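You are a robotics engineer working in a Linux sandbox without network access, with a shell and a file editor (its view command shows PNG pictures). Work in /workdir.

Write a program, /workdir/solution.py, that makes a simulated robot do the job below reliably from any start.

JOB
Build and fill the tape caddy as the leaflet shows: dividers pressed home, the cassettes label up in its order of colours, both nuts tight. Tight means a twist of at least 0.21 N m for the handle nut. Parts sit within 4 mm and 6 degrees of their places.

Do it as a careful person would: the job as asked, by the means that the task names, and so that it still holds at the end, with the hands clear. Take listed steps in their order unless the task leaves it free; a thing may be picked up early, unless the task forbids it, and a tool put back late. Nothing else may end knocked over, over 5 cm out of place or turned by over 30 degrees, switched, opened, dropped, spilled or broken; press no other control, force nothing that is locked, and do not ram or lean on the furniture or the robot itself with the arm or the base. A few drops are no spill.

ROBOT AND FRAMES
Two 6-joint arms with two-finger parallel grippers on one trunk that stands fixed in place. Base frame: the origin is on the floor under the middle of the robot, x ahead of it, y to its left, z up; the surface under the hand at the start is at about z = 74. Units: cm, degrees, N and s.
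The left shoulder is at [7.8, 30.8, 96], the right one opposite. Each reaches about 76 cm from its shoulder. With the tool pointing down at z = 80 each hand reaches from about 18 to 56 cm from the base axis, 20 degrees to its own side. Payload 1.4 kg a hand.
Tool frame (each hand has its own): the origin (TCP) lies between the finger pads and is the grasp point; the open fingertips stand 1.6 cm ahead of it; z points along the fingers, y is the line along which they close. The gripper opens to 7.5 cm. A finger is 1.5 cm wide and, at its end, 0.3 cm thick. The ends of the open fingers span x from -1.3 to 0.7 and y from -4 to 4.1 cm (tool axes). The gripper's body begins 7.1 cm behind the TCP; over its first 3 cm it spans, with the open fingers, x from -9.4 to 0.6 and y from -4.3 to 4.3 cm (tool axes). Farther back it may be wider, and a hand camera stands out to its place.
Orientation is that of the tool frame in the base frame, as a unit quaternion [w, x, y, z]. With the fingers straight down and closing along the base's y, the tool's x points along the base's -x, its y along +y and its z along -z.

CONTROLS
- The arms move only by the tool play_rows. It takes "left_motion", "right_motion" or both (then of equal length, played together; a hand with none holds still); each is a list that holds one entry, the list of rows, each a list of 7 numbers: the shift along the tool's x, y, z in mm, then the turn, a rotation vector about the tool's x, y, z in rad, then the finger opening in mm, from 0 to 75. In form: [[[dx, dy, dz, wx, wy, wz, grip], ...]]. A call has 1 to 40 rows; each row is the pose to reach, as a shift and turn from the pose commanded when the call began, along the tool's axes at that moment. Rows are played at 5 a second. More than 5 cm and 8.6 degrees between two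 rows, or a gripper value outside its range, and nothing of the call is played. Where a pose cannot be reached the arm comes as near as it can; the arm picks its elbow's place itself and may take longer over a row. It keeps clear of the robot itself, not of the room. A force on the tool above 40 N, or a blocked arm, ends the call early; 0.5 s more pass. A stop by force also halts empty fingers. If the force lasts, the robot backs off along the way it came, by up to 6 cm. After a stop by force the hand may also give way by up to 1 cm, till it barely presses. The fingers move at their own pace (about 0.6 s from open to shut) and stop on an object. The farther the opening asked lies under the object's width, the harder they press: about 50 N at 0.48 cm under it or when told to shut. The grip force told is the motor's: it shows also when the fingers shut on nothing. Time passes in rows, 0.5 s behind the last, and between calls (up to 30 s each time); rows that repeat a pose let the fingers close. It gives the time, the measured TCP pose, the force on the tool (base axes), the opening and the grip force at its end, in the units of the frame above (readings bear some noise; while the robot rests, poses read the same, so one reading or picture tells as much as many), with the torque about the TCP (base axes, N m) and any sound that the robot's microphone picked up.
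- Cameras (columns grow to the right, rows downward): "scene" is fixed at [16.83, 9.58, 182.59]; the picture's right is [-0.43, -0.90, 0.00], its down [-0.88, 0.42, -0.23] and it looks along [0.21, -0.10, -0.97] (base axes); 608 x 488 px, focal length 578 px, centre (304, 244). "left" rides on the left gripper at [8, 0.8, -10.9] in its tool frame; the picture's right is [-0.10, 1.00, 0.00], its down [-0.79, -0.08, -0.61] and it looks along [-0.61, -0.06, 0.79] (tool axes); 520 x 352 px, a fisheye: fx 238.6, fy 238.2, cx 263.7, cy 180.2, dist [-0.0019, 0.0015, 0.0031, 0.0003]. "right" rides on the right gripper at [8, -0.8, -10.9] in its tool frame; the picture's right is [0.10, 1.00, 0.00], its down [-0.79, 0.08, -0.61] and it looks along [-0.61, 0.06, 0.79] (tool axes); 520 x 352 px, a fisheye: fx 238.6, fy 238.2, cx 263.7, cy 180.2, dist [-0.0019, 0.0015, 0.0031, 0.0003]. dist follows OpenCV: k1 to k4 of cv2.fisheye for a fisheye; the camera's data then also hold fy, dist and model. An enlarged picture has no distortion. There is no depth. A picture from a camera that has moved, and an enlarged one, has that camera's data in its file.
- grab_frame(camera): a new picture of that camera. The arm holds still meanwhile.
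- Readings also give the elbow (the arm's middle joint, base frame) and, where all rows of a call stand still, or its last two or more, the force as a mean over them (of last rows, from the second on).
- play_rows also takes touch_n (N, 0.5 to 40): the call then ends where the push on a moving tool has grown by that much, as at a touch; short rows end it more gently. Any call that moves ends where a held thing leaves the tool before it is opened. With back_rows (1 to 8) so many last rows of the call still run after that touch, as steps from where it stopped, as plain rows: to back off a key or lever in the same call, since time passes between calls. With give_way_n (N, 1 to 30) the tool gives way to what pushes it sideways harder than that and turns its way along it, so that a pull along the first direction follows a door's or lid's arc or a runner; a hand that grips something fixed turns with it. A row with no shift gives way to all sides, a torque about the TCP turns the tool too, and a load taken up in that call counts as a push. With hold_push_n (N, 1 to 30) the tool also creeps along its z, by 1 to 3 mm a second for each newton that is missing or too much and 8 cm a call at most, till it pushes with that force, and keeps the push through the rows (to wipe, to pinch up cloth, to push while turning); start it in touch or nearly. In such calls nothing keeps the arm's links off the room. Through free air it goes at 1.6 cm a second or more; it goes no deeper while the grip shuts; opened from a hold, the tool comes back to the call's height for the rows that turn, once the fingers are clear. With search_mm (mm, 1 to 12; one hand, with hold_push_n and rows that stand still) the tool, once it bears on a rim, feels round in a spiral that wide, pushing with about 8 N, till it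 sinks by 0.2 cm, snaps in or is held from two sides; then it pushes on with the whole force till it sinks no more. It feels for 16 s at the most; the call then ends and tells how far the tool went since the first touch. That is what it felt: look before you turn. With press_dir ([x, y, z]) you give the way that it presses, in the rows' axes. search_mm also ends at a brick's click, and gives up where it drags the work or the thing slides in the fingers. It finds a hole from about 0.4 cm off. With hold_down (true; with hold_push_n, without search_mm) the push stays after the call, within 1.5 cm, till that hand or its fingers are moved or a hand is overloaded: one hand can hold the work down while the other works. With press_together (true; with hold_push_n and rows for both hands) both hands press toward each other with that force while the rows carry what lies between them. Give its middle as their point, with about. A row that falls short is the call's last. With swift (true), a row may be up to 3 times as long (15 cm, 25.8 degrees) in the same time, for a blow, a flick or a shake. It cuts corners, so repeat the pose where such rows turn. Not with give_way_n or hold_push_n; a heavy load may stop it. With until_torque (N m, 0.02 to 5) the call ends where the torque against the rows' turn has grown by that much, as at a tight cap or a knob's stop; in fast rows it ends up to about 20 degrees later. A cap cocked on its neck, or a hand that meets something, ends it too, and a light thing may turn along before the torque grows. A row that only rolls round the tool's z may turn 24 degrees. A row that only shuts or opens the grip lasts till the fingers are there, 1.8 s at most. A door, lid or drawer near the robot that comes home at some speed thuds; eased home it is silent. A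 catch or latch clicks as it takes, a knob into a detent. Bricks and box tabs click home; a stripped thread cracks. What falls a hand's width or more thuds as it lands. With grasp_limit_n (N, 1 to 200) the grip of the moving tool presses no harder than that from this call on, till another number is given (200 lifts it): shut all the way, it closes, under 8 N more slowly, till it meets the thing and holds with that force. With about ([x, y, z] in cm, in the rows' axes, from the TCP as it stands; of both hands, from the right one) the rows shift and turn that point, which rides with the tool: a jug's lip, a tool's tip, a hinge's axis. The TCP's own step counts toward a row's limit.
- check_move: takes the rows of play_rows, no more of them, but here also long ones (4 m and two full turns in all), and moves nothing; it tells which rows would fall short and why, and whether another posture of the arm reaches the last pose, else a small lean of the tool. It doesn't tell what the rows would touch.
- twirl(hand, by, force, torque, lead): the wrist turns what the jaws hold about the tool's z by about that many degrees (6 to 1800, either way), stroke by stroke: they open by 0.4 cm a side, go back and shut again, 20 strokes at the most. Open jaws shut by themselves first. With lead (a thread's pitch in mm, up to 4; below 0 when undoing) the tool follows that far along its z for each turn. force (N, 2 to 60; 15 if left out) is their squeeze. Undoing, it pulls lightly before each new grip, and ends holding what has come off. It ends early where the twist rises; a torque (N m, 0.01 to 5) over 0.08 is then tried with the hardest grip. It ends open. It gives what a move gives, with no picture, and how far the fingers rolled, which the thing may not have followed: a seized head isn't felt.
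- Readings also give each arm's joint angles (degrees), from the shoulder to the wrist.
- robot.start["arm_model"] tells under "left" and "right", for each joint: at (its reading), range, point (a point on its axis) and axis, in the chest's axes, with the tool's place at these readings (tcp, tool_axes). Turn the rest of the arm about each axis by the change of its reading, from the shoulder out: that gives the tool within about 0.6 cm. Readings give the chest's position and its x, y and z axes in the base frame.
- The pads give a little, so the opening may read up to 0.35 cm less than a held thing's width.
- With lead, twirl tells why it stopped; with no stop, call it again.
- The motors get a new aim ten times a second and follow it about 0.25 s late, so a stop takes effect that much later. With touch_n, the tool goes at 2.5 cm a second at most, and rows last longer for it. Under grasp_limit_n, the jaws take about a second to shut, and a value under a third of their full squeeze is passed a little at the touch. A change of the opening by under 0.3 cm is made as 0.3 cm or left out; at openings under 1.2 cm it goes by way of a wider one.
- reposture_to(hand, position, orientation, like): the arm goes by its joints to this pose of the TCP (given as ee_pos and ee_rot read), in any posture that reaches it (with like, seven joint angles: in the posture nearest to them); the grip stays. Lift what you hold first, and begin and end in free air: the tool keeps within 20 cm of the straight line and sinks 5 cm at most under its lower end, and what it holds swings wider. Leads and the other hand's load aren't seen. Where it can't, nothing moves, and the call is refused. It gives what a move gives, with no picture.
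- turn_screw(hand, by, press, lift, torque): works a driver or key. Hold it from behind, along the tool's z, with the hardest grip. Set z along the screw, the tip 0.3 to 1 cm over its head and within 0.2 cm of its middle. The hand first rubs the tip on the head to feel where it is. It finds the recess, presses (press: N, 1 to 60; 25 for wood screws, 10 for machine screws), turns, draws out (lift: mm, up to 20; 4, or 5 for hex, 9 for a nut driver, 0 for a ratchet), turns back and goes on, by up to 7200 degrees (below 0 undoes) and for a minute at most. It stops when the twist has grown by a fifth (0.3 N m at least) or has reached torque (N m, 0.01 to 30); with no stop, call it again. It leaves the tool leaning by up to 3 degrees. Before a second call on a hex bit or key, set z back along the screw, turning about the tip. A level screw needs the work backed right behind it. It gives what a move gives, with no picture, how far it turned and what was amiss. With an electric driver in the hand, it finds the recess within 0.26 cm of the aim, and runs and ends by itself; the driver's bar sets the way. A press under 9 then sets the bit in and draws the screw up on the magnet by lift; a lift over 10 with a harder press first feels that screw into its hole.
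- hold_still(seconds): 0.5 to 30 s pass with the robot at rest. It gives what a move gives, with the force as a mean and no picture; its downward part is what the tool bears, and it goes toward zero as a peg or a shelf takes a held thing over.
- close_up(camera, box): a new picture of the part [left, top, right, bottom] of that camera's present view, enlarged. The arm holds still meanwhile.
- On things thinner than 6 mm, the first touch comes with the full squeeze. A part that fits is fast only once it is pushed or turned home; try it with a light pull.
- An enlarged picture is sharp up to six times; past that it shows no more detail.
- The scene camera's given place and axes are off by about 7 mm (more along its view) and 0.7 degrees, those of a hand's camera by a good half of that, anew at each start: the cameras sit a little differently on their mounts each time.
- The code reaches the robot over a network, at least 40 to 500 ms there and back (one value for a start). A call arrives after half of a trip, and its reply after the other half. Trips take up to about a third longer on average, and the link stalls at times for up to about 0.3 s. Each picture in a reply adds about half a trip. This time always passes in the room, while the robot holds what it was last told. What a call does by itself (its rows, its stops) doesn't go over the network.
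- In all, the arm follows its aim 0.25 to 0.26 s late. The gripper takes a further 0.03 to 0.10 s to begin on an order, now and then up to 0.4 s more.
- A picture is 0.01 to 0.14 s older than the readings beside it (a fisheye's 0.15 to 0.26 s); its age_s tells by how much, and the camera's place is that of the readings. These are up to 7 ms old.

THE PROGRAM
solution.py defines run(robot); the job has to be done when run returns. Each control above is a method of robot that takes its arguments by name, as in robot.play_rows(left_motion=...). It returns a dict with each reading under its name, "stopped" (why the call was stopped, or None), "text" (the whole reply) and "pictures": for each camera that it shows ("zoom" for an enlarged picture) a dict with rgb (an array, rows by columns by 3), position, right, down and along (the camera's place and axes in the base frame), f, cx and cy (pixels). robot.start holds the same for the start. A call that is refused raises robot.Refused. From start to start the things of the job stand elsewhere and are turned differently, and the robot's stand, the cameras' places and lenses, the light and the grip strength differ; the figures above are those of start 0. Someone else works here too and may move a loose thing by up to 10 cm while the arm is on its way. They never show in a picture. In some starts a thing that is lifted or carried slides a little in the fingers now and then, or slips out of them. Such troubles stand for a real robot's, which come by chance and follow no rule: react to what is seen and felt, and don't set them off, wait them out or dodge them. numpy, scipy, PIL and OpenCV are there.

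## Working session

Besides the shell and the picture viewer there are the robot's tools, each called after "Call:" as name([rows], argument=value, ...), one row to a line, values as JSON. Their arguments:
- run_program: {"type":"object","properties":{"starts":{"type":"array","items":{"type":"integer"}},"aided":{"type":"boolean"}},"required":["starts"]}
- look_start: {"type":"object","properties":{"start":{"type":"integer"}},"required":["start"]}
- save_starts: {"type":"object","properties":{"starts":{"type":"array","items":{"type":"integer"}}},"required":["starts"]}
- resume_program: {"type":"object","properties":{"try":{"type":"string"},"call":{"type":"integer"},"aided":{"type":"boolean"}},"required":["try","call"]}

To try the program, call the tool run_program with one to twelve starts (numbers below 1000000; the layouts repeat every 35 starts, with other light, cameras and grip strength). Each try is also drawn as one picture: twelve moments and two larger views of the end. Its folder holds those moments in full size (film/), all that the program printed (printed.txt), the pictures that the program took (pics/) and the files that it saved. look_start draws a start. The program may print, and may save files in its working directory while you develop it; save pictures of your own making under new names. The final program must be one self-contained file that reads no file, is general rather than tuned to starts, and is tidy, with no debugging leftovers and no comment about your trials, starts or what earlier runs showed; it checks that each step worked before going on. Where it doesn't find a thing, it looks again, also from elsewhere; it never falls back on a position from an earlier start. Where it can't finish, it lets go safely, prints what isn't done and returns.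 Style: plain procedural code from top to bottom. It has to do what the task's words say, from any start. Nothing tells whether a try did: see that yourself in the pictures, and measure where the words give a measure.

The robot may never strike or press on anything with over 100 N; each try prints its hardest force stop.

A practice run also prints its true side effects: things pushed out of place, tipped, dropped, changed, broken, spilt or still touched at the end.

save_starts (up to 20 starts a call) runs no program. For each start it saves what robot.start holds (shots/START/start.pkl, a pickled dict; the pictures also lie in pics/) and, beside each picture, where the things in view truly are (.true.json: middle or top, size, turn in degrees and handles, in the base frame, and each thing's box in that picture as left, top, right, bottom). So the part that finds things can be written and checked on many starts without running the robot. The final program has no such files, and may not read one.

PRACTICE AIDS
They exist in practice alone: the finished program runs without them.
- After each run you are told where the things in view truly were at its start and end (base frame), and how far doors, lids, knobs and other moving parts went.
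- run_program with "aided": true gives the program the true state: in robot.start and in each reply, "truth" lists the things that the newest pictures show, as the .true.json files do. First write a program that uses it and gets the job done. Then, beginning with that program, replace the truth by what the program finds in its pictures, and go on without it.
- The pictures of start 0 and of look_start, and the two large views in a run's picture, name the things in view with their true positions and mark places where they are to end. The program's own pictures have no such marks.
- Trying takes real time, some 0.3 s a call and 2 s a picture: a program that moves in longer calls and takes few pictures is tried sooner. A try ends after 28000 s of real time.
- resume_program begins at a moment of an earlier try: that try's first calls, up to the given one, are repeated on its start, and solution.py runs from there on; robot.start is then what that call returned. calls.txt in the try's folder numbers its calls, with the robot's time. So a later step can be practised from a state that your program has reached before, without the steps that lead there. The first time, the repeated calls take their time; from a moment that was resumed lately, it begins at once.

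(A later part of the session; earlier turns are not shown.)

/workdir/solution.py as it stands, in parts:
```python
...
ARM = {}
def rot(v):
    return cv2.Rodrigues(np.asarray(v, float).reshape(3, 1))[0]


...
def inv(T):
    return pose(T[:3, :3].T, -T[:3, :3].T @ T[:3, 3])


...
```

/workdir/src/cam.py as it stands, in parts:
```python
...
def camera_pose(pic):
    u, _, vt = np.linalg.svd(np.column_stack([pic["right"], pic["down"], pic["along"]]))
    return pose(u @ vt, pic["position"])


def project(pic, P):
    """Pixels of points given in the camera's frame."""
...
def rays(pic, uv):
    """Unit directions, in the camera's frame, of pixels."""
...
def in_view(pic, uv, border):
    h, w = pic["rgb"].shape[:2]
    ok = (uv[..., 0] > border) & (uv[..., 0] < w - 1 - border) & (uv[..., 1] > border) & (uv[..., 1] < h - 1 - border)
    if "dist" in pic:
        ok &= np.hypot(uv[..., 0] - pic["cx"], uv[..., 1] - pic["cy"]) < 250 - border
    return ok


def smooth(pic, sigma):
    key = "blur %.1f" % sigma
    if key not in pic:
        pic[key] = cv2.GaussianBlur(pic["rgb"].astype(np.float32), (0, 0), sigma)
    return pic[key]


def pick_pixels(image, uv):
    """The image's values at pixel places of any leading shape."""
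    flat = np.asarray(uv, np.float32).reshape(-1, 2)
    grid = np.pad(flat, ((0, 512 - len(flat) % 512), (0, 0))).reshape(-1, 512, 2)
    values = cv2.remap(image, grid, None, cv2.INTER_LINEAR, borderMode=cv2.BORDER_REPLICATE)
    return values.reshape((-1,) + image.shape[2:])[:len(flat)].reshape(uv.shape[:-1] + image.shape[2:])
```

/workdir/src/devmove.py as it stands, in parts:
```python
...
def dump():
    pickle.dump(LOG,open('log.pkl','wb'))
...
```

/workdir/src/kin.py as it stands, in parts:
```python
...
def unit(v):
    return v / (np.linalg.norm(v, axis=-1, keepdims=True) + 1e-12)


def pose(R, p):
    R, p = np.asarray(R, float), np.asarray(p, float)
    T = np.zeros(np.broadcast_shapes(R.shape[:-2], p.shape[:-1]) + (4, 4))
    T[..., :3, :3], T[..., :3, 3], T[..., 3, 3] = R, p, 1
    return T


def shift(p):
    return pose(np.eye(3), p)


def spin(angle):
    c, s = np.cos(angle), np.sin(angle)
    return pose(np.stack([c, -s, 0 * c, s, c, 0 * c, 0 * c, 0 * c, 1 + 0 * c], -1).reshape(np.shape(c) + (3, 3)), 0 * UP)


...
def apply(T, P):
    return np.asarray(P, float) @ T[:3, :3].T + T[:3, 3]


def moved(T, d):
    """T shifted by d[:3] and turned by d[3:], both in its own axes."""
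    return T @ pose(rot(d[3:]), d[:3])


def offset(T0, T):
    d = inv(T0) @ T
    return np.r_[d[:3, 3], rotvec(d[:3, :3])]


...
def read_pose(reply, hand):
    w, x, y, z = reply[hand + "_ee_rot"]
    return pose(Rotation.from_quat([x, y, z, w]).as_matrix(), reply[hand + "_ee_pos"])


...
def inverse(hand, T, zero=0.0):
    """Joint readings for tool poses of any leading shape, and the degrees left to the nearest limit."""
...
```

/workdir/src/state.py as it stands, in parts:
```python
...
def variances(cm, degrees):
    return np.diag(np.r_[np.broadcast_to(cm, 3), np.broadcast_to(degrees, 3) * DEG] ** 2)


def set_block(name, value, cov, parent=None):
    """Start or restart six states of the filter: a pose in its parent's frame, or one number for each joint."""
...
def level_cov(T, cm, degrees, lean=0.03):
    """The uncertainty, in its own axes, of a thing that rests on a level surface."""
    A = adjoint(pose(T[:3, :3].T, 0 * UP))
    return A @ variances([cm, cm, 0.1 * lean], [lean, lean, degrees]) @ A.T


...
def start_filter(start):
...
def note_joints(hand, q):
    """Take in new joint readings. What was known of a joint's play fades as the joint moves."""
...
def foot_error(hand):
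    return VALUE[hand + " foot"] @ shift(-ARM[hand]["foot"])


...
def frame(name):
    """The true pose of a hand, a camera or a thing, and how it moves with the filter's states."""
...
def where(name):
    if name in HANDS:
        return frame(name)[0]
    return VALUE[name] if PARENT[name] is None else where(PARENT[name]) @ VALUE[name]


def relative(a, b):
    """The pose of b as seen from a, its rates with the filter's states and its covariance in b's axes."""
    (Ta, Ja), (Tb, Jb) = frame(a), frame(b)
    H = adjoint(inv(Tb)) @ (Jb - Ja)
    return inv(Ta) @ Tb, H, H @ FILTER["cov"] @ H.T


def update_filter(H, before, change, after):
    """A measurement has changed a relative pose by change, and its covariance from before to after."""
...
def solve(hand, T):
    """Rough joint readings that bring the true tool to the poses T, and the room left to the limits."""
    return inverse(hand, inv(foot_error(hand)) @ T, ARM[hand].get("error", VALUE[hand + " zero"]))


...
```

```bash
cd /workdir && cat > src/shapes.py <<'E'


# ---------------------------------------------------------------- solids, and how a camera sees them

PAINT = dict(table=(110, 165, 160), pale=(232, 198, 132), brown=(150, 102, 76), brass=(228, 175, 42),
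             white=(235, 232, 222), hole=(45, 35, 25), tray=(200, 198, 185), cap=(70, 110, 215),
             green=(55, 145, 65), red=(205, 45, 40), blue=(55, 100, 200), yellow=(240, 205, 45),
             purple=(110, 55, 160), orange=(240, 125, 45), black=(52, 54, 54))


def box(centre, size, paint, bevel=0.0, edges=True):
    half = np.array(size, float) / 2
    return dict(kind="box", T=shift(centre), half=half, paint=paint, bevel=bevel, edges=edges,
                normals=np.vstack([np.eye(3), -np.eye(3)]), offsets=np.tile(half, 2), reach=np.linalg.norm(half))


def cone(foot, radii, height, paint, turn=(0, 0, 0), edges="sides top foot"):
    """A cylinder or a cone's stump that stands on foot, along z turned by turn."""
    a = np.arange(16) * np.pi / 8
    r0, r1 = np.broadcast_to(radii, 2)
    slope = np.arctan2(r0 - r1, height)
    normals = np.vstack([np.column_stack([np.cos(a) * np.cos(slope), np.sin(a) * np.cos(slope),
                                          np.full(16, np.sin(slope))]), UP, -UP])
    R = rot(turn)
    return dict(kind="cone", T=pose(R, foot + R[:, 2] * height / 2), radii=(r0, r1), paint=paint, edges=edges,
                half=np.array([max(r0, r1), max(r0, r1), height / 2]), normals=normals,
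                offsets=np.r_[np.full(16, (r0 + r1) / 2 * np.cos(slope)), height / 2, height / 2],
                reach=np.hypot(max(r0, r1), height / 2))


def hole(centre, radius):
    """The dark mouth of a hole in a top or bottom face."""
    return cone(centre, radius, 0.004, "hole", (np.pi * (centre[2] < 0), 0, 0), "top")


def hull(points, grow):
    points = np.array(points, float)
    middle = points.mean(0)
    planes = np.unique(np.round(ConvexHull(points - middle).equations, 5), axis=0)
    return dict(kind="hull", T=shift(middle), paint="robot", edges=False, normals=planes[:, :3],
                offsets=grow - planes[:, 3], reach=np.linalg.norm(points - middle, axis=1).max() + 2 * grow)


def spread_out(shape, T):
    return [(T @ s["T"], s) for s in shape]


def cast(origin, directions, solids):
    """For each ray: the distance to the first solid, its index (-1 for none) and the normal there."""
    n = len(directions)
    depth, index, normal = np.full(n, np.inf), np.full(n, -1), np.zeros((n, 3))
    for k, (T, s) in enumerate(solids):
        to = T[:3, 3] - origin
        across = np.sum(to * to, -1) - np.sum(to * directions, 1) ** 2
        near = np.flatnonzero(across < s["reach"] ** 2)
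        if len(near) == 0:
            continue
        normals = s["normals"] @ T[:3, :3].T
        rate = directions[near] @ normals.T + 1e-12
        t = (s["offsets"] + (to[near] if to.ndim == 2 else to) @ normals.T) / rate
        entries = np.where(rate < 0, t, -np.inf)
        face = entries.argmax(1)
        enter = entries[np.arange(len(near)), face]
        hit = (enter < np.where(rate > 0, t, np.inf).min(1)) & (enter > 0) & (enter < depth[near])
        depth[near[hit]], index[near[hit]], normal[near[hit]] = enter[hit], k, normals[face[hit]]
    return depth, index, normal


def outline(s, eye, spacing):
    """The edges of a solid as seen from eye: a list of (points, tangents) in the solid's frame."""
    found, half = [], s["half"]

    def line(a, b):
        length = np.linalg.norm(b - a)
        n = int(np.clip(length / spacing, 1, 30) + 0.99)
        found.append((a + np.outer((np.arange(n) + 0.5) / n, b - a), np.tile((b - a) / length, (n, 1))))

    if s["kind"] == "box":
        for i in range(3):
            j, k = (i + 1) % 3, (i + 2) % 3
            for sj, sk in ((1, 1), (1, -1), (-1, 1), (-1, -1)):
                seen = int(sj * eye[j] > half[j]) + int(sk * eye[k] > half[k])
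                if seen == 0 or half[i] < 0.15:
                    continue
                mid, out, along = np.zeros(3), np.zeros(3), np.eye(3)[i]
                mid[j], mid[k], out[j], out[k] = sj * (half[j] - s["bevel"]), sk * (half[k] - s["bevel"]), sj, sk
                if seen == 1:
                    out[j], out[k] = mid[k] - eye[k], eye[j] - mid[j]
                    out *= np.sign(out[j] * sj + out[k] * sk)
                mid += s["bevel"] * unit(out)
                end = along * (half[i] - min(0.15, half[i] / 3))
                line(mid - end, mid + end)
        return found
    r0, r1 = s["radii"]
    facing = np.arctan2(eye[1], eye[0])
    spread = np.arccos(np.clip((r0 + (r1 - r0) * (eye[2] + half[2]) / (2 * half[2]))
                               / (np.hypot(eye[0], eye[1]) + 1e-9), -1, 1))
    if "sides" in s["edges"] and 0.05 < spread < 3.1:
        for a in (facing - spread, facing + spread):
            c = np.array([np.cos(a), np.sin(a), 0])
            line(c * r0 - half[2] * UP, c * r1 + half[2] * UP)
    for name, r, z in (("top", r1, half[2]), ("foot", r0, -half[2])):
        span = np.pi if np.sign(z) * (eye[2] - z) > 0 else spread
        if name in s["edges"] and (span == np.pi or half[2] > 0.01):
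            n = int(np.clip(2 * span * r / spacing, 8 * span / np.pi, 24) + 0.5)
            a = facing + span * ((np.arange(n) + 0.5) / max(n, 1) * 2 - 1)
            found.append((np.column_stack([r * np.cos(a), r * np.sin(a), np.full(n, z)]),
                          np.column_stack([-np.sin(a), np.cos(a), np.zeros(n)])))
    return found
E
cat > src/parts.py <<'E'


# ---------------------------------------------------------------- the parts and the robot as solids

PLATE, MIDDLE, PITCH, ROD, ROD_TOP, DOWEL, DOWEL_TOP, RECESS = 2.0, -2.4, 3.35, 12.025, 15.4, 1.9, 3.1, 13.7
COLOURS = ("green", "red", "blue", "yellow", "purple", "orange", "black")
SIZE = dict(divider=(1.4, 6.0, 3.8), upright=(2.0, 5.6, 10.5), cassette=(1.7, 10.9, 6.9), handle=(27.0, 2.6, 1.6),
            nut=(2.9, 2.9, 1.1), bottle=(3.0, 3.0, 7.4), rack=(24.0, 12.6, 2.0))
G = dict(nr=1.45, nh=1.1, nhole=0.4, hr=0.42, db=0.05, ub=0.05, hb=0.05, cb=0.1, dh=0.33, lw=1.2, ll=5.4,
         bh=5.2, bs=0.6, br=1.5, bn=0.9, cr=0.88, ch=1.6, rl=24.0, rw=12.6, rh=2.0, sl=9.0, sh=4.4, sz=0.3)


def base_shape():
    shape = [box([0, 0, PLATE / 2], [33.2, 13.2, PLATE], "brown", 0.02), hole([RECESS, 0, PLATE], 1.62)]
    shape += [box([MIDDLE, s * 6.1, PLATE + 0.45], [22.0, 1.0, 0.9], "brown", 0.2) for s in (-1, 1)]
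    rods = [MIDDLE - ROD, MIDDLE + ROD]
    shape += [cone([x, 0, PLATE], 0.38, ROD_TOP - PLATE - 0.1, "steel", edges="sides") for x in rods]
    shape += [cone([x, 0, ROD_TOP - 0.1], (0.38, 0.3), 0.1, "steel", edges="top") for x in rods]
    for x in rods + [MIDDLE + PITCH * (k - 2.5) for k in range(6)]:
        for y in (-DOWEL, DOWEL):
            shape += [cone([x, y, PLATE], 0.3, 0.9, "pale", edges="sides"),
                      cone([x, y, PLATE + 0.9], (0.3, 0.18), 0.2, "pale", edges="top")]
    return shape


def part_shape(kind, colour=None, g=G):
    if kind == "base":
        return base_shape()
    if kind == "divider":
        return [box([0, 0, 0], SIZE[kind], "pale", g["db"])]
    if kind == "upright":
        return [box([0, 0, 0], SIZE[kind], "brown", g["ub"]), hole([0, 0, 5.25], g["hr"]), hole([0, 0, -5.25], g["hr"])]
    if kind == "handle":
        return [box([0, 0, 0], SIZE[kind], "pale", g["hb"])] + [
            hole([x, 0, z], g["hr"]) for x in (-ROD, ROD) for z in (-0.8, 0.8)]
    if kind == "cassette":
        return [box([0, 0, 0], SIZE[kind], colour, g["cb"]), box([0, 0, 3.45], [g["lw"], g["ll"], 0.02], "white"),
                box([0, 0, g["sz"]], [1.72, g["sl"], g["sh"]], "sticker", edges=False)]
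    if kind == "nut":
        return [cone([0, 0, -g["nh"] / 2], g["nr"], g["nh"], "brass")] + [
            hole([0, 0, s * g["nh"] / 2], g["nhole"]) for s in (-1, 1)]
    if kind == "bottle":
        return [cone([0, 0, -3.7], g["br"], g["bh"], "white", edges="sides foot"),
                cone([0, 0, g["bh"] - 3.7], (g["br"], g["bn"]), g["bs"], "white", edges="sides"),
                cone([0, 0, 3.7 - g["ch"]], g["cr"], g["ch"], "cap")]
    if kind == "rack":
        return [box([0, 0, g["rh"] / 2], [g["rl"], g["rw"], g["rh"]], "tray", 0.05)]


def add_thing(name, kind, T, cov, colour=None):
    THING[name] = dict(kind=kind, colour=colour, shape=part_shape(kind, colour))
    set_block(name, T, cov)


FINGER = [(1.6, -0.6, 0.3), (0.9, -1.2, 0.45), (0.2, -1.85, 0.55), (-0.5, -2.4, 0.65), (-1.2, -3.0, 0.78),
          (-2.4, -4.1, 1.3), (-3.6, -5.5, 1.85), (-4.4, -7.2, 2.2), (-4.9, -9.4, 2.5), (-6.7, -9.4, 2.5)]


@lru_cache(64)
def hand_shape(gap, grow=0.15):
    solids = []
    for s in (-1, 1):
        for part in (FINGER[:5], FINGER[4:7], FINGER[6:]):
            solids.append(hull([(x, s * (gap / 2 + t), z) for z, back, thick in part
                                for x in (back, 0.65) for t in (0, thick)], grow))
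    solids.append(hull([(x, y, z) for x in (-9.5, 1.0) for y in (-6.3, 6.3) for z in (-6.0, -8.6)], grow))
    solids.append(hull([(x, y, z) for x in (-7.5, -1.3) for y in (-3.2, 3.2) for z in (-8.6, -20)], grow))
    return solids


@lru_cache(64)
def hand_balls(hand, gap):
    """The gripper as balls (x, y, z, radius) in the tool frame."""
    balls = []
    for z, back, thick in FINGER:
        for x in np.linspace(back, 0.6, int((0.6 - back) / 1.1) + 2):
            balls += [(x, s * (gap / 2 + t), z, 0) for s in (-1, 1) for t in (0, thick)]
    balls += [(x, y, -7.7, 1.1) for x in np.linspace(-8.5, -0.3, 6) for y in np.linspace(-3.4, 3.4, 5)]
    balls += [(-4.4, 0, z, 3.1) for z in (-10.3, -12.3, -14.3)] + [(-8.2, 0, -9.6, 1.7)]
    side = 0.85 if hand == "left" else -0.85
    balls += [(x, side, -12.1, 0.7) for x in np.linspace(-1, 7, 7)] + [(8.6, side, -11.8, 1.55)]
    return np.array(balls)


def arm_balls(hand, q):
    """The wrist, forearm and upper arm as balls, for joint readings of any leading shape."""
    a = ARM[hand]
    q = q + VALUE[hand + " zero"]
    az, pitch = q[..., 0] * a["side"], q[..., 1] + q[..., 2] + q[..., 3]

    def ray(angle):
        return np.stack([np.sin(angle) * np.cos(az), np.sin(angle) * np.sin(az), np.cos(angle)], -1)

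    shoulder = [a["foot"][0], a["foot"][1], a["height"]] + a["out"] * ray(az * 0 + np.pi / 2)
    elbow = shoulder + a["upper"] * ray(q[..., 1])
    fourth = elbow + a["fore"] * ray(q[..., 1] + q[..., 2] - a["bend"])
    wrist = fourth + a["drop"] * ray(pitch)
    points = [wrist, wrist + 5.0 * ray(pitch - np.pi / 2), fourth]
    points += [fourth + (elbow - fourth) * k for k in (0.25, 0.5, 0.75, 1.0)]
    points += [elbow + (shoulder - elbow) * k for k in (0.33, 0.66, 1.0)]
    radii = np.array([3.8, 3.8, 4.6, 3.8, 3.8, 4.2, 5.5, 4.0, 4.0, 5.0])
    points = apply(foot_error(hand), np.stack(points, -2))
    return np.concatenate([points, np.broadcast_to(radii[:, None], points.shape[:-1] + (1,))], -1)


@lru_cache(16)
def lump(radius):
    return hull(radius * unit(np.array(np.meshgrid(*[[-1, 0, 1]] * 3)).reshape(3, -1).T), 0.0)


def robot_solids(camera):
    """Both arms as they stand, but for the camera that looks."""
    solids = []
    for hand in HANDS:
        T = where(hand)
        solids += spread_out(hand_shape(round(ARM[hand]["gap"], 1)), T)
        if camera != hand:
            solids += [(T @ shift([x, 0, -12]), lump(r)) for x, r in ((1.5, 1.6), (4.5, 1.6), (8.5, 2.6))]
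        solids += [(shift(b[:3]), lump(round(b[3] + 1.2, 1))) for b in arm_balls(hand, ARM[hand]["joints"])]
    return solids
E
cat > src/track.py <<'E'


# ---------------------------------------------------------------- matching a model's edges to a picture

def expected_colour(solids, index, normal, directions, up):
    """Log colours of what rays meet; rays that meet no solid and point down meet the table."""
    paints = np.array([PAINT.get(s["paint"], (np.nan,) * 3) for _, s in solids] + [PAINT["table"]], float)[index]
    paints[(index < 0) & (directions @ up > -0.2)] = np.nan
    shade = np.where(index < 0, 1.0, np.clip(normal @ up, -0.3, 1))[:, None]
    return np.log(paints * (np.array([0.52, 0.58, 0.6]) * (1 - shade) + shade) + 8)


def edge_samples(pic, T, shape, others, step=14.0):
    """The visible edge points of a body at T in the camera's frame, with the colour step to expect at each."""
    own = spread_out(shape, T)
    P, tangent, edge = [np.zeros((0, 3))], [np.zeros((0, 3))], [np.zeros(0, int)]
    for Ts, s in own:
        if s["edges"]:
            for p, t in outline(s, inv(Ts)[:3, 3], step * np.linalg.norm(Ts[:3, 3]) / pic["f"]):
                P.append(apply(Ts, p))
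                tangent.append(t @ Ts[:3, :3].T)
                edge.append(np.full(len(p), len(edge)))
    P, tangent, edge = np.vstack(P), np.vstack(tangent), np.concatenate(edge)
    uv = project(pic, P)
    along = unit(project(pic, P + 0.01 * tangent) - uv)
    keep = (P[:, 2] > 2) & in_view(pic, uv, 3)
    P, uv, along, edge = P[keep], uv[keep], along[keep], edge[keep]
    across = along[:, ::-1] * [1, -1]
    solids, n, dist = own + others, len(P), np.linalg.norm(P, axis=1)
    side = across * (1.2 + 0.04 * pic["f"] / dist)[:, None]
    directions = rays(pic, np.vstack([uv + side, uv - side, uv]))
    depth, index, normal = cast(np.zeros(3), directions, solids)
    robot = np.array([s["paint"] == "robot" for _, s in solids] + [False])[index] & (depth < np.tile(dist, 3) + 1.5)
    colour = expected_colour(solids, index, normal, directions, pic["up"])
    mine = (index >= 0) & (index < len(own))
    a, b = slice(0, n), slice(n, 2 * n)
    keep = (depth[2 * n:] > dist - 0.3 - 2 * dist / pic["f"]) & (mine[a] | mine[b]) & ~robot[a] & ~robot[b]
    change = colour[a] - colour[b]
    change += 1.5 * (change - change.mean(1, keepdims=True))
    size = np.linalg.norm(change, axis=1)
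    keep &= ~((size < 0.05) & (np.sum(normal[a] * normal[b], 1) > 0.9))
    known = size > 0.25
    change = np.where(known[:, None], change / (size[:, None] + 1e-9), 0.0)
    return dict(X=apply(inv(T), P[keep]), across=across[keep], change=change[keep], known=known[keep],
                edge=edge[keep], dist=dist[keep])


def pixel_rates(pic, T, X):
    """Pixels of body points and how they move with the body's six degrees of freedom."""
    uv = project(pic, apply(T, X))
    return uv, np.stack([(project(pic, apply(moved(T, d), X)) - uv) / 1e-4 for d in np.eye(6) * 1e-4], -1)


def step_strength(step, m):
    """How strongly relative colour steps (samples, places, rgb) look like the expected ones."""
    step = 2.5 * step - 0.5 * (step[..., :1] + step[..., 1:2] + step[..., 2:])
    signed = np.einsum("nkc,nc->nk", step, m["change"].astype(np.float32))
    return np.where(m["known"][:, None], signed, 0.7 * np.sqrt(np.einsum("nkc,nkc->nk", step, step)))


def coarse_match(pic, T, cov, sample):
    """Search the poses that cov allows for the one whose edges fit best, from blurred to sharp."""
    root, rng = np.linalg.cholesky(cov + 1e-12 * np.eye(6)), np.random.default_rng(0)
    T0, centre, width = T, np.zeros(6), 1.15 * np.eye(6)
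    for _ in range(9):
        T = moved(T0, root @ centre)
        m = sample(T, 22.0)
        if len(m["X"]) < 4:
            return T
        some = rng.permutation(len(m["X"]))[:130]
        m = {k: v[some] for k, v in m.items()}
        uv, J = pixel_rates(pic, T, m["X"])
        draws = rng.standard_normal((600, 6)) @ width.T
        draws[0] = 0
        slide = (J @ root).astype(np.float32) @ draws.T.astype(np.float32)
        scatter = np.median(np.linalg.norm(slide[:, :, :60], axis=1))
        if scatter < 2.2:
            return T
        sigma = 2.0 ** np.clip(np.round(np.log2(scatter / 4)), 0, 3)
        at, side = uv[:, None] + slide.transpose(0, 2, 1), 1.3 * sigma * m["across"][:, None]
        a, b = pick_pixels(smooth(pic, sigma), at + side), pick_pixels(smooth(pic, sigma), at - side)
        score = 60 * np.tanh(step_strength(2 * (a - b) / (a + b + 16), m) / 0.45).mean(0)
        best = draws[np.argsort(0.5 * np.sum((centre + draws) ** 2, 1) - score)[:14]]
        lead = 0.6 * best[0] + 0.4 * best[:4].mean(0)
        centre = centre + lead
        width = np.linalg.cholesky(0.55 * (best - lead).T @ (best - lead) / len(best) + 0.15 * width @ width.T)
    return moved(T0, root @ centre)


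def edge_offsets(pic, T, m, reach):
    """How far across each edge sample the picture's edge lies, and how much it is to be trusted."""
    uv, J = pixel_rates(pic, T, m["X"])
    t = np.arange(-reach - 1.5, reach + 1.6, 0.5)
    along = m["across"][:, ::-1] * [-1, 1]
    at = uv[:, None] + t[:, None] * m["across"][:, None]
    profile = sum(pick_pixels(smooth(pic, 0.8), at + k * along[:, None]) for k in (-1.5, 0, 1.5)) / 3
    strength = step_strength((profile[:, 4:] - profile[:, :-4]) / (profile.mean(1, keepdims=True) + 12), m)
    t, left, mid, right = t[3:-3], strength[:, :-2], strength[:, 1:-1], strength[:, 2:]
    peak = (mid >= left) & (mid > right) & (mid > 0.035)
    k = np.argmax(np.where(peak, np.sqrt(np.abs(mid)) * np.exp(-0.5 * (t / (0.7 * reach)) ** 2), 0), 1)
    i = np.arange(len(uv))
    bend = left[i, k] - 2 * mid[i, k] + right[i, k] - 1e-9
    found = t[k] + 0.25 * np.clip((left[i, k] - right[i, k]) / bend, -1, 1)
    trust = np.where(peak[i, k], np.clip(mid[i, k] / 0.15, 0, 1), 0.0)
    return found, trust, np.einsum("nc,ncd->nd", m["across"], J)


def match(pic, T0, cov, sample):
    """Fit a body's pose in the camera's frame. Gives the pose, its covariance, the share of edges found and
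    their number. sample(T, step) gives the body's edge points."""
    T = coarse_match(pic, T0, cov, sample)
    prior = np.linalg.inv(cov + 1e-12 * np.eye(6))
    for reach in (7.0, 4.5, 3.0):
        m = sample(T, 12.0)
        if len(m["X"]) < 4:
            return T0, cov, 0.0, 0
        found, trust, J = edge_offsets(pic, T, m, reach)
        noise = np.hypot(0.35, 0.015 * pic["f"] / m["dist"])
        weight = trust / np.maximum(np.bincount(m["edge"])[m["edge"]] / 3, 1) / noise ** 2
        d = np.zeros(6)
        for scale in (0.5, 0.35, 0.25, 0.2, 0.2):
            w = weight / (1 + ((found - J @ d) / np.maximum(scale * reach, 1.3 * noise)) ** 2) ** 2
            info = prior + J.T @ (J * w[:, None])
            d = np.linalg.solve(info, J.T @ (w * found) - prior @ offset(T0, T))
        T = moved(T, d)
    return T, np.linalg.inv(info), np.mean((np.abs(found - J @ d) < 0.6 + 1.8 * noise) & (trust > 0.3)), len(found)
E
cat > src/look.py <<'E'


# ---------------------------------------------------------------- looking

def log(*words):
    pass


def adopt(pic, camera):
    """Tie a new picture to the filter; a hand camera's place tells that arm's joint readings."""
    if camera in HANDS:
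        note_joints(camera, inverse(camera, camera_pose(pic) @ inv(ARM[camera]["mount"]))[0])
    return dict(pic, camera=camera)


def surroundings(pic, without=()):
    """All known solids near a picture's field of view, in the camera's frame."""
    view = inv(where(pic["camera"] + " camera"))
    pic["up"] = view[:3, 2]
    solids = robot_solids(pic["camera"])
    for name, thing in THING.items():
        if name not in without and not thing.get("lost"):
            solids += spread_out(thing["shape"], where(name))
    h, w = pic["rgb"].shape[:2]
    corners = rays(pic, np.array([[0, 0], [w, 0], [0, h], [w, h]], float))
    axis = unit(corners.mean(0))
    opening = np.arccos((corners @ axis).min())
    near = []
    for T, s in solids:
        T = view @ T
        dist = np.linalg.norm(T[:3, 3])
        if dist < s["reach"] or np.arccos(T[:3, 3] @ axis / dist) < opening + np.arcsin(s["reach"] / dist) + 0.1:
            near.append((T, s))
    return near


def picture_noise(name, T):
    """What one picture cannot tell about a thing's pose: mostly its distance, and more so for a small thing."""
    size = 2 * THING[name]["shape"][0]["reach"]
    sight = inv(T)[:3, 3]
    cov = variances(0.008, 0.03 + 1.2 / size)
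    cov[:3, :3] += np.outer(sight, sight) * (0.015 / size) ** 2
    return cov


def fit_thing(pic, name, extra=0.0):
    """Match a thing in a picture near where the filter expects it, without yet believing the result."""
    T0, H, cov = relative(pic["camera"] + " camera", name)
    cov = cov + picture_noise(name, T0)
    others, shape = surroundings(pic, [name]), THING[name]["shape"]
    T, after, share, count = match(pic, T0, cov + extra, lambda T, step: edge_samples(pic, T, shape, others, step))
    change = offset(T0, T)
    return dict(H=H, before=cov + extra, after=after, change=change, share=share, count=count,
                surprise=change @ np.linalg.solve(cov, change))


def believe(fit):
    update_filter(fit["H"], fit["before"], fit["change"], fit["after"])
E
cat > dev.py <<'E'
import sys,pickle,json,os,time
MODS='kin state cam shapes parts track look'.split()+os.environ.get('MORE','').split()
for _m in MODS:
    exec(compile(open(f'/workdir/src/{_m}.py').read(),f'/workdir/src/{_m}.py','exec'))
np.set_printoptions(precision=3,suppress=True,linewidth=200)
def shot(s): return pickle.load(open(f'/workdir/shots/{s}/start.pkl','rb'))
def bgr(pic,scale=1): return cv2.resize(np.ascontiguousarray(pic['rgb'][...,::-1]),None,fx=scale,fy=scale,interpolation=cv2.INTER_CUBIC if scale>=1 else cv2.INTER_AREA)
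def dots(im,uv,scale=1,col=(0,0,255),r=14):
    for u in uv: cv2.circle(im,(int(((u[0]+.5)*scale-.5)*16),int(((u[1]+.5)*scale-.5)*16)),r,col,-1,cv2.LINE_AA,4)
    return im
def draw(pic,names=None,scale=1,im=None,col=(0,0,255),step=7.0):
    if im is None: im=bgr(pic,scale)
    for n in names or THING:
        T=relative(pic['camera']+' camera',n)[0]
        m=edge_samples(pic,T,THING[n]['shape'],surroundings(pic,[n]),step)
        dots(im,project(pic,apply(T,m['X'])),scale,col)
    return im
def sheet(ims,out,cols=4):
    h=max(i.shape[0] for i in ims); w=max(i.shape[1] for i in ims)
    ims=[np.pad(i,((0,h-i.shape[0]),(0,w-i.shape[1]),(0,0))) for i in ims]
    while len(ims)%cols: ims.append(ims[0]*0)
    cv2.imwrite(out,np.vstack([np.hstack(ims[i:i+cols]) for i in range(0,len(ims),cols)]))
def truth_of(s):
    out=[]
    for c in ('scene','right','left'):
        for t in json.load(open(f'/workdir/shots/{s}/pics/000_{c}.true.json'))['things']:
            if not any(t['centre']==o['centre'] for o in out): out.append(t)
    return out
exec(open('/workdir/src/devtruth.py').read())
E
cat > src/devtruth.py <<'E'
def add_truth(things,cm=0.1,deg=0.7):
    n={}
    for t in things:
        kind=t['name'].split()[-1]; col=t['name'].split()[0] if kind=='cassette' else None
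        n[kind]=n.get(kind,0)+1
        name=col or (kind+' %d'%n[kind] if kind in('divider','upright') else kind)
        T=shift(t['centre'])@spin(t['yaw']*DEG)
        if kind=='base': T[2,3]=TABLE
        if t['tilt']==90: T=T@pose(rot([0,np.pi/2,0]),0*UP)
        if kind=='cassette': T[2,3]=78.05
        add_thing(name,kind,T,level_cov(T,cm,deg,0.5 if kind=='cassette' else 0.03),col)
E
cat > t11.py <<'E'
exec(open('dev.py').read())
start_filter(shot(0)); add_truth(truth_of(0))
L=pickle.load(open('runs/007_start0/log.pkl','rb'))[:-1]
ims=[]
for i,l in enumerate(L):
    if l['tag']!='zoom' : continue
    for h in HANDS: note_joints(h,inverse(h,read_pose(l['r'],h))[0])
    t=time.time()
    pic=adopt(l['pic'],l['cam'])
    f=fit_thing(pic,'base')
    print(i,l['cam'],'share %.2f n %d surprise %.1f'%(f['share'],f['count'],f['surprise']),f['change']*[1,1,1,57,57,57],'%.2f'%(time.time()-t))
    if f['share']>0.4: believe(f)
for k in VALUE:
    if k.split()[0] in HANDS: print(k,np.degrees(VALUE[k]) if VALUE[k].ndim==1 else VALUE[k][:3,3])
pickle.dump((VALUE,BLOCK,PARENT,THING,FILTER,ARM),open('v/state0.pkl','wb'))
E
python t11.py
```

```text
1 right share 0.95 n 335 surprise 1.0 [ 0.441  0.847  0.257  0.264 -0.429 -1.822] 0.15
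3 right share 0.76 n 367 surprise 4.6 [ 0.665 -0.558 -0.228 -0.567 -0.158 -0.358] 0.08
5 right share 0.91 n 383 surprise 2.7 [ 0.219 -0.188 -0.332 -0.352 -0.562  0.037] 0.08
7 right share 0.93 n 361 surprise 1.9 [-0.101 -0.027 -0.002 -0.102  0.294  0.002] 0.06
9 right share 0.87 n 372 surprise 0.3 [ 0.018  0.073  0.025  0.034  0.03  -0.073] 0.06
11 right share 0.75 n 297 surprise 2.5 [-0.196 -0.127  0.099 -0.107  0.166  0.133] 0.04
13 right share 0.91 n 390 surprise 1.2 [-0.073 -0.028  0.017 -0.016  0.149  0.059] 0.06
15 right share 0.93 n 338 surprise 0.4 [-0.027  0.008  0.033 -0.043  0.107 -0.008] 0.06
17 right share 0.86 n 314 surprise 0.5 [-0.011  0.048 -0.024  0.086 -0.006 -0.009] 0.06
19 right share 0.92 n 320 surprise 1.1 [-0.035 -0.1    0.002 -0.175  0.06   0.057] 0.07
21 right share 0.84 n 227 surprise 0.1 [-0.004  0.006 -0.006 -0.001  0.017  0.021] 0.06
23 right share 0.81 n 296 surprise 3.3 [ 0.094  0.249  0.044  0.266 -0.025 -0.119] 0.06
25 right share 0.88 n 441 surprise 0.6 [ 0.064 -0.015 -0.029 -0.011 -0.134  0.089] 0.07
27 right share 0.76 n 338 surprise 0.6 [-0.038 -0.006  0.012 -0.075  0.07   0.002] 0.06
29 right share 0.83 n 364 surprise 1.3 [ 0.    -0.073 -0.057 -0.121 -0.086  0.005] 0.06
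31 right share 0.79 n 301 surprise 1.3 [ 0.002  0.088  0.073  0.033  0.146 -0.148] 0.05
33 right share 0.90 n 362 surprise 0.5 [-0.015  0.053  0.015  0.003  0.064 -0.045] 0.05
35 right share 0.82 n 358 surprise 0.5 [ 0.057  0.018 -0.012 -0.042 -0.006 -0.058] 0.07
37 right share 0.86 n 379 surprise 1.4 [-0.033 -0.045 -0.061 -0.082  0.015  0.031] 0.05
39 right share 0.86 n 273 surprise 1.0 [-0.014 -0.035 -0.005  0.048 -0.087  0.146] 0.07
41 right share 0.85 n 398 surprise 3.0 [-0.109 -0.135 -0.017 -0.149 -0.002  0.094] 0.06
43 right share 0.86 n 397 surprise 2.6 [-0.091 -0.006  0.012  0.062 -0.032  0.096] 0.05
45 right share 0.77 n 378 surprise 1.5 [ 0.074  0.036 -0.037 -0.106 -0.    -0.166] 0.07
47 right share 0.81 n 413 surprise 1.9 [-0.057 -0.071 -0.024 -0.049 -0.071  0.101] 0.05
49 right share 0.78 n 411 surprise 0.8 [-0.063 -0.078 -0.001 -0.018  0.004  0.11 ] 0.05
51 right share 0.80 n 384 surprise 0.4 [ 0.01  -0.021  0.011  0.037 -0.015  0.052] 0.05
53 right share 0.87 n 435 surprise 1.6 [-0.075 -0.037 -0.02   0.009 -0.045  0.107] 0.07
55 right share 0.88 n 435 surprise 2.0 [ 0.058  0.08   0.033 -0.016  0.027 -0.171] 0.07
57 right share 0.82 n 309 surprise 0.6 [ 0.012  0.03   0.    -0.064  0.031 -0.051] 0.07
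59 right share 0.85 n 352 surprise 0.9 [ 0.035  0.017 -0.054 -0.035 -0.074 -0.052] 0.06
61 left share 0.82 n 318 surprise 4.1 [ 0.757 -2.743 -2.486 -4.58  -0.53  -1.337] 0.12
63 left share 0.81 n 360 surprise 8.5 [ 0.08   0.473  0.501  0.527 -0.379  0.175] 0.06
65 left share 0.82 n 402 surprise 3.7 [-0.321  0.423  0.203  0.027 -0.135  0.201] 0.09
67 left share 0.80 n 410 surprise 1.8 [ 0.069  0.129 -0.237 -0.12   0.208  0.002] 0.08
69 left share 0.85 n 314 surprise 2.2 [-0.095  0.165  0.031  0.019  0.03   0.161] 0.07
71 left share 0.81 n 422 surprise 1.2 [ 0.05   0.081  0.043  0.076 -0.111 -0.081] 0.07
73 left share 0.88 n 352 surprise 0.6 [ 0.048  0.06   0.029  0.028 -0.018 -0.001] 0.06
75 left share 0.94 n 332 surprise 0.5 [-0.058  0.075  0.022  0.022 -0.019  0.045] 0.06
77 left share 0.90 n 402 surprise 0.7 [-0.012 -0.128 -0.027 -0.122  0.022 -0.086] 0.06
79 left share 0.93 n 336 surprise 5.0 [-0.063 -0.33  -0.013 -0.6   -0.054  0.152] 0.07
81 left share 0.90 n 372 surprise 0.7 [ 0.012  0.011  0.043  0.09   0.036 -0.124] 0.06
83 left share 0.89 n 389 surprise 2.3 [ 0.094 -0.112  0.035 -0.046  0.015 -0.146] 0.06
85 left share 0.93 n 428 surprise 1.5 [-0.15   0.124 -0.063  0.069  0.149  0.134] 0.07
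87 left share 0.88 n 282 surprise 0.3 [ 0.036  0.062  0.061  0.069 -0.046  0.002] 0.04
89 left share 0.90 n 354 surprise 0.7 [ 0.027 -0.008 -0.027  0.021  0.055 -0.059] 0.06
91 left share 0.84 n 322 surprise 0.7 [-0.015  0.096  0.047  0.14   0.034  0.043] 0.06
93 left share 0.85 n 302 surprise 0.4 [-0.036  0.059  0.018  0.073 -0.001  0.059] 0.05
95 left share 0.92 n 368 surprise 0.3 [-0.019  0.004 -0.009 -0.017 -0.015 -0.01 ] 0.06
97 left share 0.95 n 332 surprise 2.0 [-0.048  0.094 -0.002  0.077 -0.093  0.165] 0.05
99 left share 0.91 n 520 surprise 1.3 [-0.004  0.022  0.056  0.162 -0.012 -0.082] 0.07
101 left share 0.89 n 360 surprise 0.4 [ 0.031 -0.021 -0.011 -0.017  0.017 -0.033] 0.05
103 left share 0.81 n 316 surprise 1.0 [-0.024  0.04  -0.026 -0.063 -0.016  0.027] 0.07
105 left share 0.86 n 356 surprise 1.4 [ 0.076 -0.075  0.036 -0.049 -0.007 -0.095] 0.07
107 left share 0.90 n 326 surprise 0.9 [-0.014  0.06   0.001  0.038 -0.043  0.106] 0.05
109 left share 0.89 n 338 surprise 0.4 [ 0.033  0.02   0.007  0.009 -0.008 -0.074] 0.06
111 left share 0.72 n 403 surprise 1.1 [ 0.04  -0.008  0.025 -0.015 -0.047 -0.093] 0.07
113 left share 0.87 n 380 surprise 0.7 [ 0.024 -0.072 -0.044 -0.045  0.026 -0.02 ] 0.06
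115 left share 0.82 n 255 surprise 3.4 [-0.001 -0.098 -0.009 -0.282 -0.173  0.117] 0.06
117 left share 0.89 n 433 surprise 1.7 [ 0.019 -0.185 -0.027 -0.14   0.049 -0.114] 0.05
119 left share 0.96 n 250 surprise 1.3 [ 0.119 -0.024  0.071  0.053 -0.092 -0.124] 0.04
left foot [ 4.974 29.927 91.937]
left zero [ 0.585  0.055  0.157 -2.749  2.105 -0.067]
left sag [ 0.     0.044 -0.018  0.421  0.871  0.506]
left play [-0.056  0.011  0.012  0.028  0.067  0.072]
left camera [  7.959   0.687 -10.691]
right foot [  6.469 -30.028  91.542]
right zero [-0.284  0.321 -0.255  1.46  -1.219 -2.015]
right sag [ 0.     0.055 -0.043  0.593  0.724  0.535]
right play [-0.    -0.024 -0.     0.    -0.062 -0.   ]
right camera [  8.133  -0.577 -10.395]
```

```bash
cd /workdir && cat >> dev.py <<'E'
def load_state(path='/workdir/v/state0.pkl'):
    for d,s in zip((VALUE,BLOCK,PARENT,THING,FILTER,ARM),pickle.load(open(path,'rb'))): d.clear(); d.update(s)
def sync(l):
    for h in HANDS: note_joints(h,inverse(h,read_pose(l['r'],h))[0]); ARM[h]['gap']=l['r'][h+'_finger_gap']
    return adopt(l['pic'],l['cam'])
def on_plane(pic,uv,z):
    C=where(pic['camera']+' camera'); d=rays(pic,np.array(uv,float))@C[:3,:3].T
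    return C[:3,3]+d*((z-C[2,3])/d[...,2])[...,None]
def all_points(pic,T,shape,step=12.0):
    P=[]
    for Ts,s in spread_out(shape,T):
        if s['edges']:
            for p,t in outline(s,inv(Ts)[:3,3],step*np.linalg.norm(Ts[:3,3])/pic['f']): P.append(apply(Ts,p))
    return np.vstack(P)
def fit_geometry(views,g,names,rounds=(10,8,6,5,4,3,3),sd=0.3):
    from scipy.spatial import cKDTree
    for reach in rounds:
        H=np.eye(len(names))/sd**2; b=np.zeros(len(names)); store=[]; allm=[]
        for v in views:
            pic,T=v['pic'],v['T']; make=lambda g:part_shape(v['kind'],v['colour'],g)
            m=edge_samples(pic,T,make(g),v['others'],12.0)
            if len(m['X'])<6: store.append(None); continue
            found,trust,J=edge_offsets(pic,T,m,reach)
            P=apply(T,m['X']); K=[]
            for n in names:
                Q=all_points(pic,T,make({**g,n:g[n]+1e-3})); d,i=cKDTree(Q).query(P)
                k=np.sum((project(pic,Q[i])-project(pic,P))*m['across'],1)/1e-3; k[d>0.02]=0; K.append(k)
            K=np.array(K).T
            w=trust/(1+(found/(0.4*reach))**2)**2/3
            pr=np.linalg.inv(v['cov'])
            A=J.T@(J*w[:,None])+pr; Bm=J.T@(K*w[:,None]); a=J.T@(w*found)-pr@offset(v['T0'],T)
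            H+=K.T@(K*w[:,None])-Bm.T@np.linalg.solve(A,Bm); b+=K.T@(w*found)-Bm.T@np.linalg.solve(A,a)
            store.append((A,Bm,a)); allm.append(found[trust>0.3])
        d=np.linalg.solve(H,b)
        for n,x in zip(names,d): g[n]+=x
        for v,s in zip(views,store):
            if s is not None: v['T']=moved(v['T'],np.linalg.solve(s[0],s[2]-s[1]@d))
    print('mad %.2f'%np.median(np.abs(np.concatenate(allm))),' '.join('%s=%.3f(%.3f)'%(n,g[n],s) for n,s in zip(names,np.sqrt(np.diag(np.linalg.inv(H))))))
    return g
def view_of(pic,n):
    T,H,cov=relative(pic['camera']+' camera',n)
    return dict(pic=pic,T=T,T0=T,cov=cov+variances(0.01,0.03),others=surroundings(pic,[n]),kind=THING[n]['kind'],colour=THING[n]['colour'],name=n)
E
cat > t12.py <<'E'
exec(open('dev.py').read())
load_state(); d=shot(0)
for h in HANDS: note_joints(h,inverse(h,read_pose(d,h))[0])
sc=adopt(d['pictures']['scene'],'scene'); believe(fit_thing(sc,'base'))
for k,uv in enumerate([(275.5,151.5),(132.5,240.5)]):
    p=on_plane(sc,uv,75.1); p[2]=74.55; print(p); add_thing('nut %d'%(k+1),'nut',shift(p),level_cov(shift(p),0.3,0.01))
p=np.mean([where(c)[:3,3] for c in COLOURS],0); p[2]=74
T=pose(where('yellow')[:3,:3],p); add_thing('rack','rack',T,level_cov(T,0.2,0.7))
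print({n:where(n)[:3,3] for n in THING})
L=pickle.load(open('runs/008_start0/log.pkl','rb'))+pickle.load(open('runs/007_start0/log.pkl','rb'))[:-1]
ims=[]
for i,l in enumerate(L):
    pic=sync(l)
    if i<17 or l['tag']=='zoom':
        for n in THING:
            if n in('rack','bottle') or 'nut' in n: continue
            f=fit_thing(pic,n)
            if f['count']>15:
                if i<17: print(i,l['tag'],n,'share %.2f n %d surprise %.1f'%(f['share'],f['count'],f['surprise']),f['change']*[1,1,1,57,57,57])
                if f['share']>0.6 and f['surprise']<20: believe(f)
    if i<17: ims.append(draw(pic,scale=0.7))
sheet(ims[:16],'v/a.png')
pickle.dump((VALUE,BLOCK,PARENT,THING,FILTER,ARM),open('v/state1.pkl','wb'))
E
python t12.py
```

```text
[58.504 -4.497 74.55 ]
[53.7  27.96 74.55]
{'base': array([45.018, -0.998, 74.   ]), 'upright 1': array([ 44.5, -25.1,  79.2]), 'upright 2': array([ 44.5, -33.1,  79.2]), 'handle': array([32.9, -5.9, 74.8]), 'bottle': array([ 31.7, -24.2,  77.7]), 'green': array([36.6 , 28.6 , 78.05]), 'red': array([35.3 , 38.4 , 78.05]), 'blue': array([37.4 , 22.  , 78.05]), 'yellow': array([36.1 , 31.8 , 78.05]), 'purple': array([34.9 , 41.6 , 78.05]), 'orange': array([37.  , 25.3 , 78.05]), 'black': array([35.7 , 35.1 , 78.05]), 'divider 1': array([ 38. , -24.4,  74.7]), 'divider 2': array([ 54.5, -38. ,  74.7]), 'divider 3': array([ 31.2, -31.5,  74.7]), 'divider 4': array([57.1,  4.8, 74.7]), 'nut 1': array([58.504, -4.497, 74.55 ]), 'nut 2': array([53.7 , 27.96, 74.55]), 'rack': array([36.143, 31.829, 74.   ])}
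0 dowel base share 0.64 n 122 surprise 0.5 [ 0.058  0.01  -0.035 -0.037 -0.062 -0.073]
1 rodtop base share 0.97 n 39 surprise 4.7 [ 0.211  0.116  0.027  0.074 -0.155 -0.165]
2 rodtop2 base share 0.95 n 120 surprise 2.6 [ 0.076 -0.045  0.013 -0.133  0.045 -0.133]
3 recess base share 0.84 n 162 surprise 2.4 [-0.167  0.009  0.062  0.048  0.177  0.125]
4 rail base share 0.86 n 106 surprise 1.1 [-0.029 -0.024  0.022  0.017  0.124 -0.09 ]
4 rail handle share 0.90 n 20 surprise 0.8 [ 0.013  0.119  0.004 -0.019 -0.001 -0.239]
5 bottle base share 0.68 n 206 surprise 2.8 [ 0.106  0.053 -0.055 -0.046  0.013 -0.153]
5 bottle handle share 1.00 n 76 surprise 5.3 [-0.017 -0.059 -0.026 -0.083  0.015 -0.225]
5 bottle divider 1 share 0.91 n 55 surprise 3.4 [ 0.053  0.075  0.03   0.43  -0.005 -0.16 ]
6 upright upright 1 share 0.96 n 153 surprise 1.3 [-0.155  0.054  0.022 -0.016  0.068  0.314]
6 upright upright 2 share 0.97 n 104 surprise 0.5 [-0.027  0.007  0.004  0.035 -0.045  0.472]
6 upright divider 2 share 0.97 n 33 surprise 0.3 [ 0.006 -0.027 -0.01  -0.391 -0.006  0.035]
7 handle handle share 0.72 n 68 surprise 2.7 [ 0.165  0.004  0.04  -0.129 -0.143  0.31 ]
8 div divider 1 share 0.97 n 70 surprise 5.1 [ 0.03  -0.075  0.162  0.354 -0.119 -0.062]
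8 div divider 3 share 0.88 n 94 surprise 1.9 [ 0.043  0.009 -0.068 -0.47  -0.042  0.01 ]
9 div2 base share 0.96 n 24 surprise 0.6 [ 0.046 -0.032 -0.054 -0.044 -0.092  0.023]
9 div2 upright 1 share 0.98 n 48 surprise 3.6 [-0.019  0.103  0.016  0.119 -0.007 -0.013]
9 div2 divider 1 share 0.86 n 93 surprise 4.2 [ 0.073  0.056  0.069  0.026 -0.068 -0.064]
10 div3 upright 2 share 1.00 n 33 surprise 0.0 [ 0.012  0.011  0.003  0.016 -0.023 -0.029]
10 div3 divider 2 share 0.84 n 81 surprise 7.4 [ 0.057  0.083  0.034  0.171 -0.221  0.038]
13 rack base share 0.77 n 269 surprise 2.7 [ 0.104 -0.076  0.065  0.068  0.017 -0.183]
13 rack handle share 0.91 n 81 surprise 1.3 [ 0.051 -0.005 -0.018 -0.042 -0.008  0.03 ]
13 rack green share 0.55 n 103 surprise 1.8 [ 0.106 -0.041  0.017 -0.134  0.004  0.565]
13 rack blue share 0.90 n 94 surprise 0.9 [ 0.067  0.048 -0.01  -0.184  0.019  0.344]
13 rack yellow share 0.79 n 43 surprise 0.6 [-0.042  0.034  0.006 -0.257  0.136 -0.089]
13 rack orange share 0.77 n 107 surprise 1.5 [ 0.067 -0.035 -0.    -0.124  0.214  0.635]
13 rack divider 1 share 0.94 n 17 surprise 0.4 [-0.    -0.014  0.02  -0.065 -0.034 -0.01 ]
14 rack2 base share 0.82 n 104 surprise 1.5 [-0.091  0.115 -0.002  0.001  0.031  0.127]
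14 rack2 upright 1 share 0.95 n 19 surprise 3.0 [ 0.059 -0.037 -0.021  0.049  0.085 -0.097]
14 rack2 green share 0.90 n 61 surprise 1.8 [ 0.035 -0.106 -0.022 -0.372 -0.263  0.245]
14 rack2 red share 0.77 n 93 surprise 0.8 [ 0.058 -0.01  -0.026  0.05   0.154  0.351]
14 rack2 blue share 0.86 n 50 surprise 1.3 [ 0.008 -0.021 -0.021  0.017 -0.185  0.106]
14 rack2 yellow share 0.75 n 71 surprise 3.4 [ 0.014 -0.019 -0.02   0.22  -0.198 -0.013]
14 rack2 purple share 0.81 n 113 surprise 1.1 [-0.014 -0.014  0.011 -0.047  0.288  0.599]
14 rack2 orange share 0.76 n 54 surprise 1.3 [ 0.046  0.035 -0.029  0.085 -0.212  0.102]
14 rack2 black share 0.77 n 81 surprise 0.9 [ 0.046  0.031 -0.013 -0.193  0.031  0.47 ]
15 rack3 base share 0.81 n 69 surprise 0.4 [-0.013  0.036 -0.004  0.017 -0.004 -0.01 ]
15 rack3 green share 0.67 n 42 surprise 1.8 [ 0.023  0.054 -0.021 -0.063  0.09   0.058]
15 rack3 red share 0.74 n 43 surprise 2.2 [-0.062 -0.051  0.017 -0.164  0.117 -0.102]
15 rack3 blue share 0.81 n 47 surprise 1.7 [ 0.016  0.026 -0.008 -0.001  0.007  0.328]
15 rack3 yellow share 0.78 n 50 surprise 1.6 [ 0.008  0.017 -0.004  0.074 -0.061  0.276]
15 rack3 purple share 0.75 n 40 surprise 1.1 [-0.039 -0.032  0.027 -0.055 -0.02  -0.127]
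15 rack3 orange share 0.84 n 50 surprise 0.6 [-0.023 -0.007  0.011 -0.026 -0.067 -0.109]
15 rack3 black share 0.67 n 48 surprise 1.5 [-0.05  -0.01   0.015 -0.17  -0.071 -0.245]
16 rail2 base share 0.84 n 192 surprise 2.0 [ 0.101 -0.07   0.051 -0.039 -0.072 -0.148]
16 rail2 blue share 0.53 n 130 surprise 2.5 [ 0.011  0.017  0.018  0.207  0.013 -0.115]
16 rail2 orange share 0.59 n 105 surprise 1.2 [ 0.014  0.008  0.019  0.084  0.012 -0.068]
```

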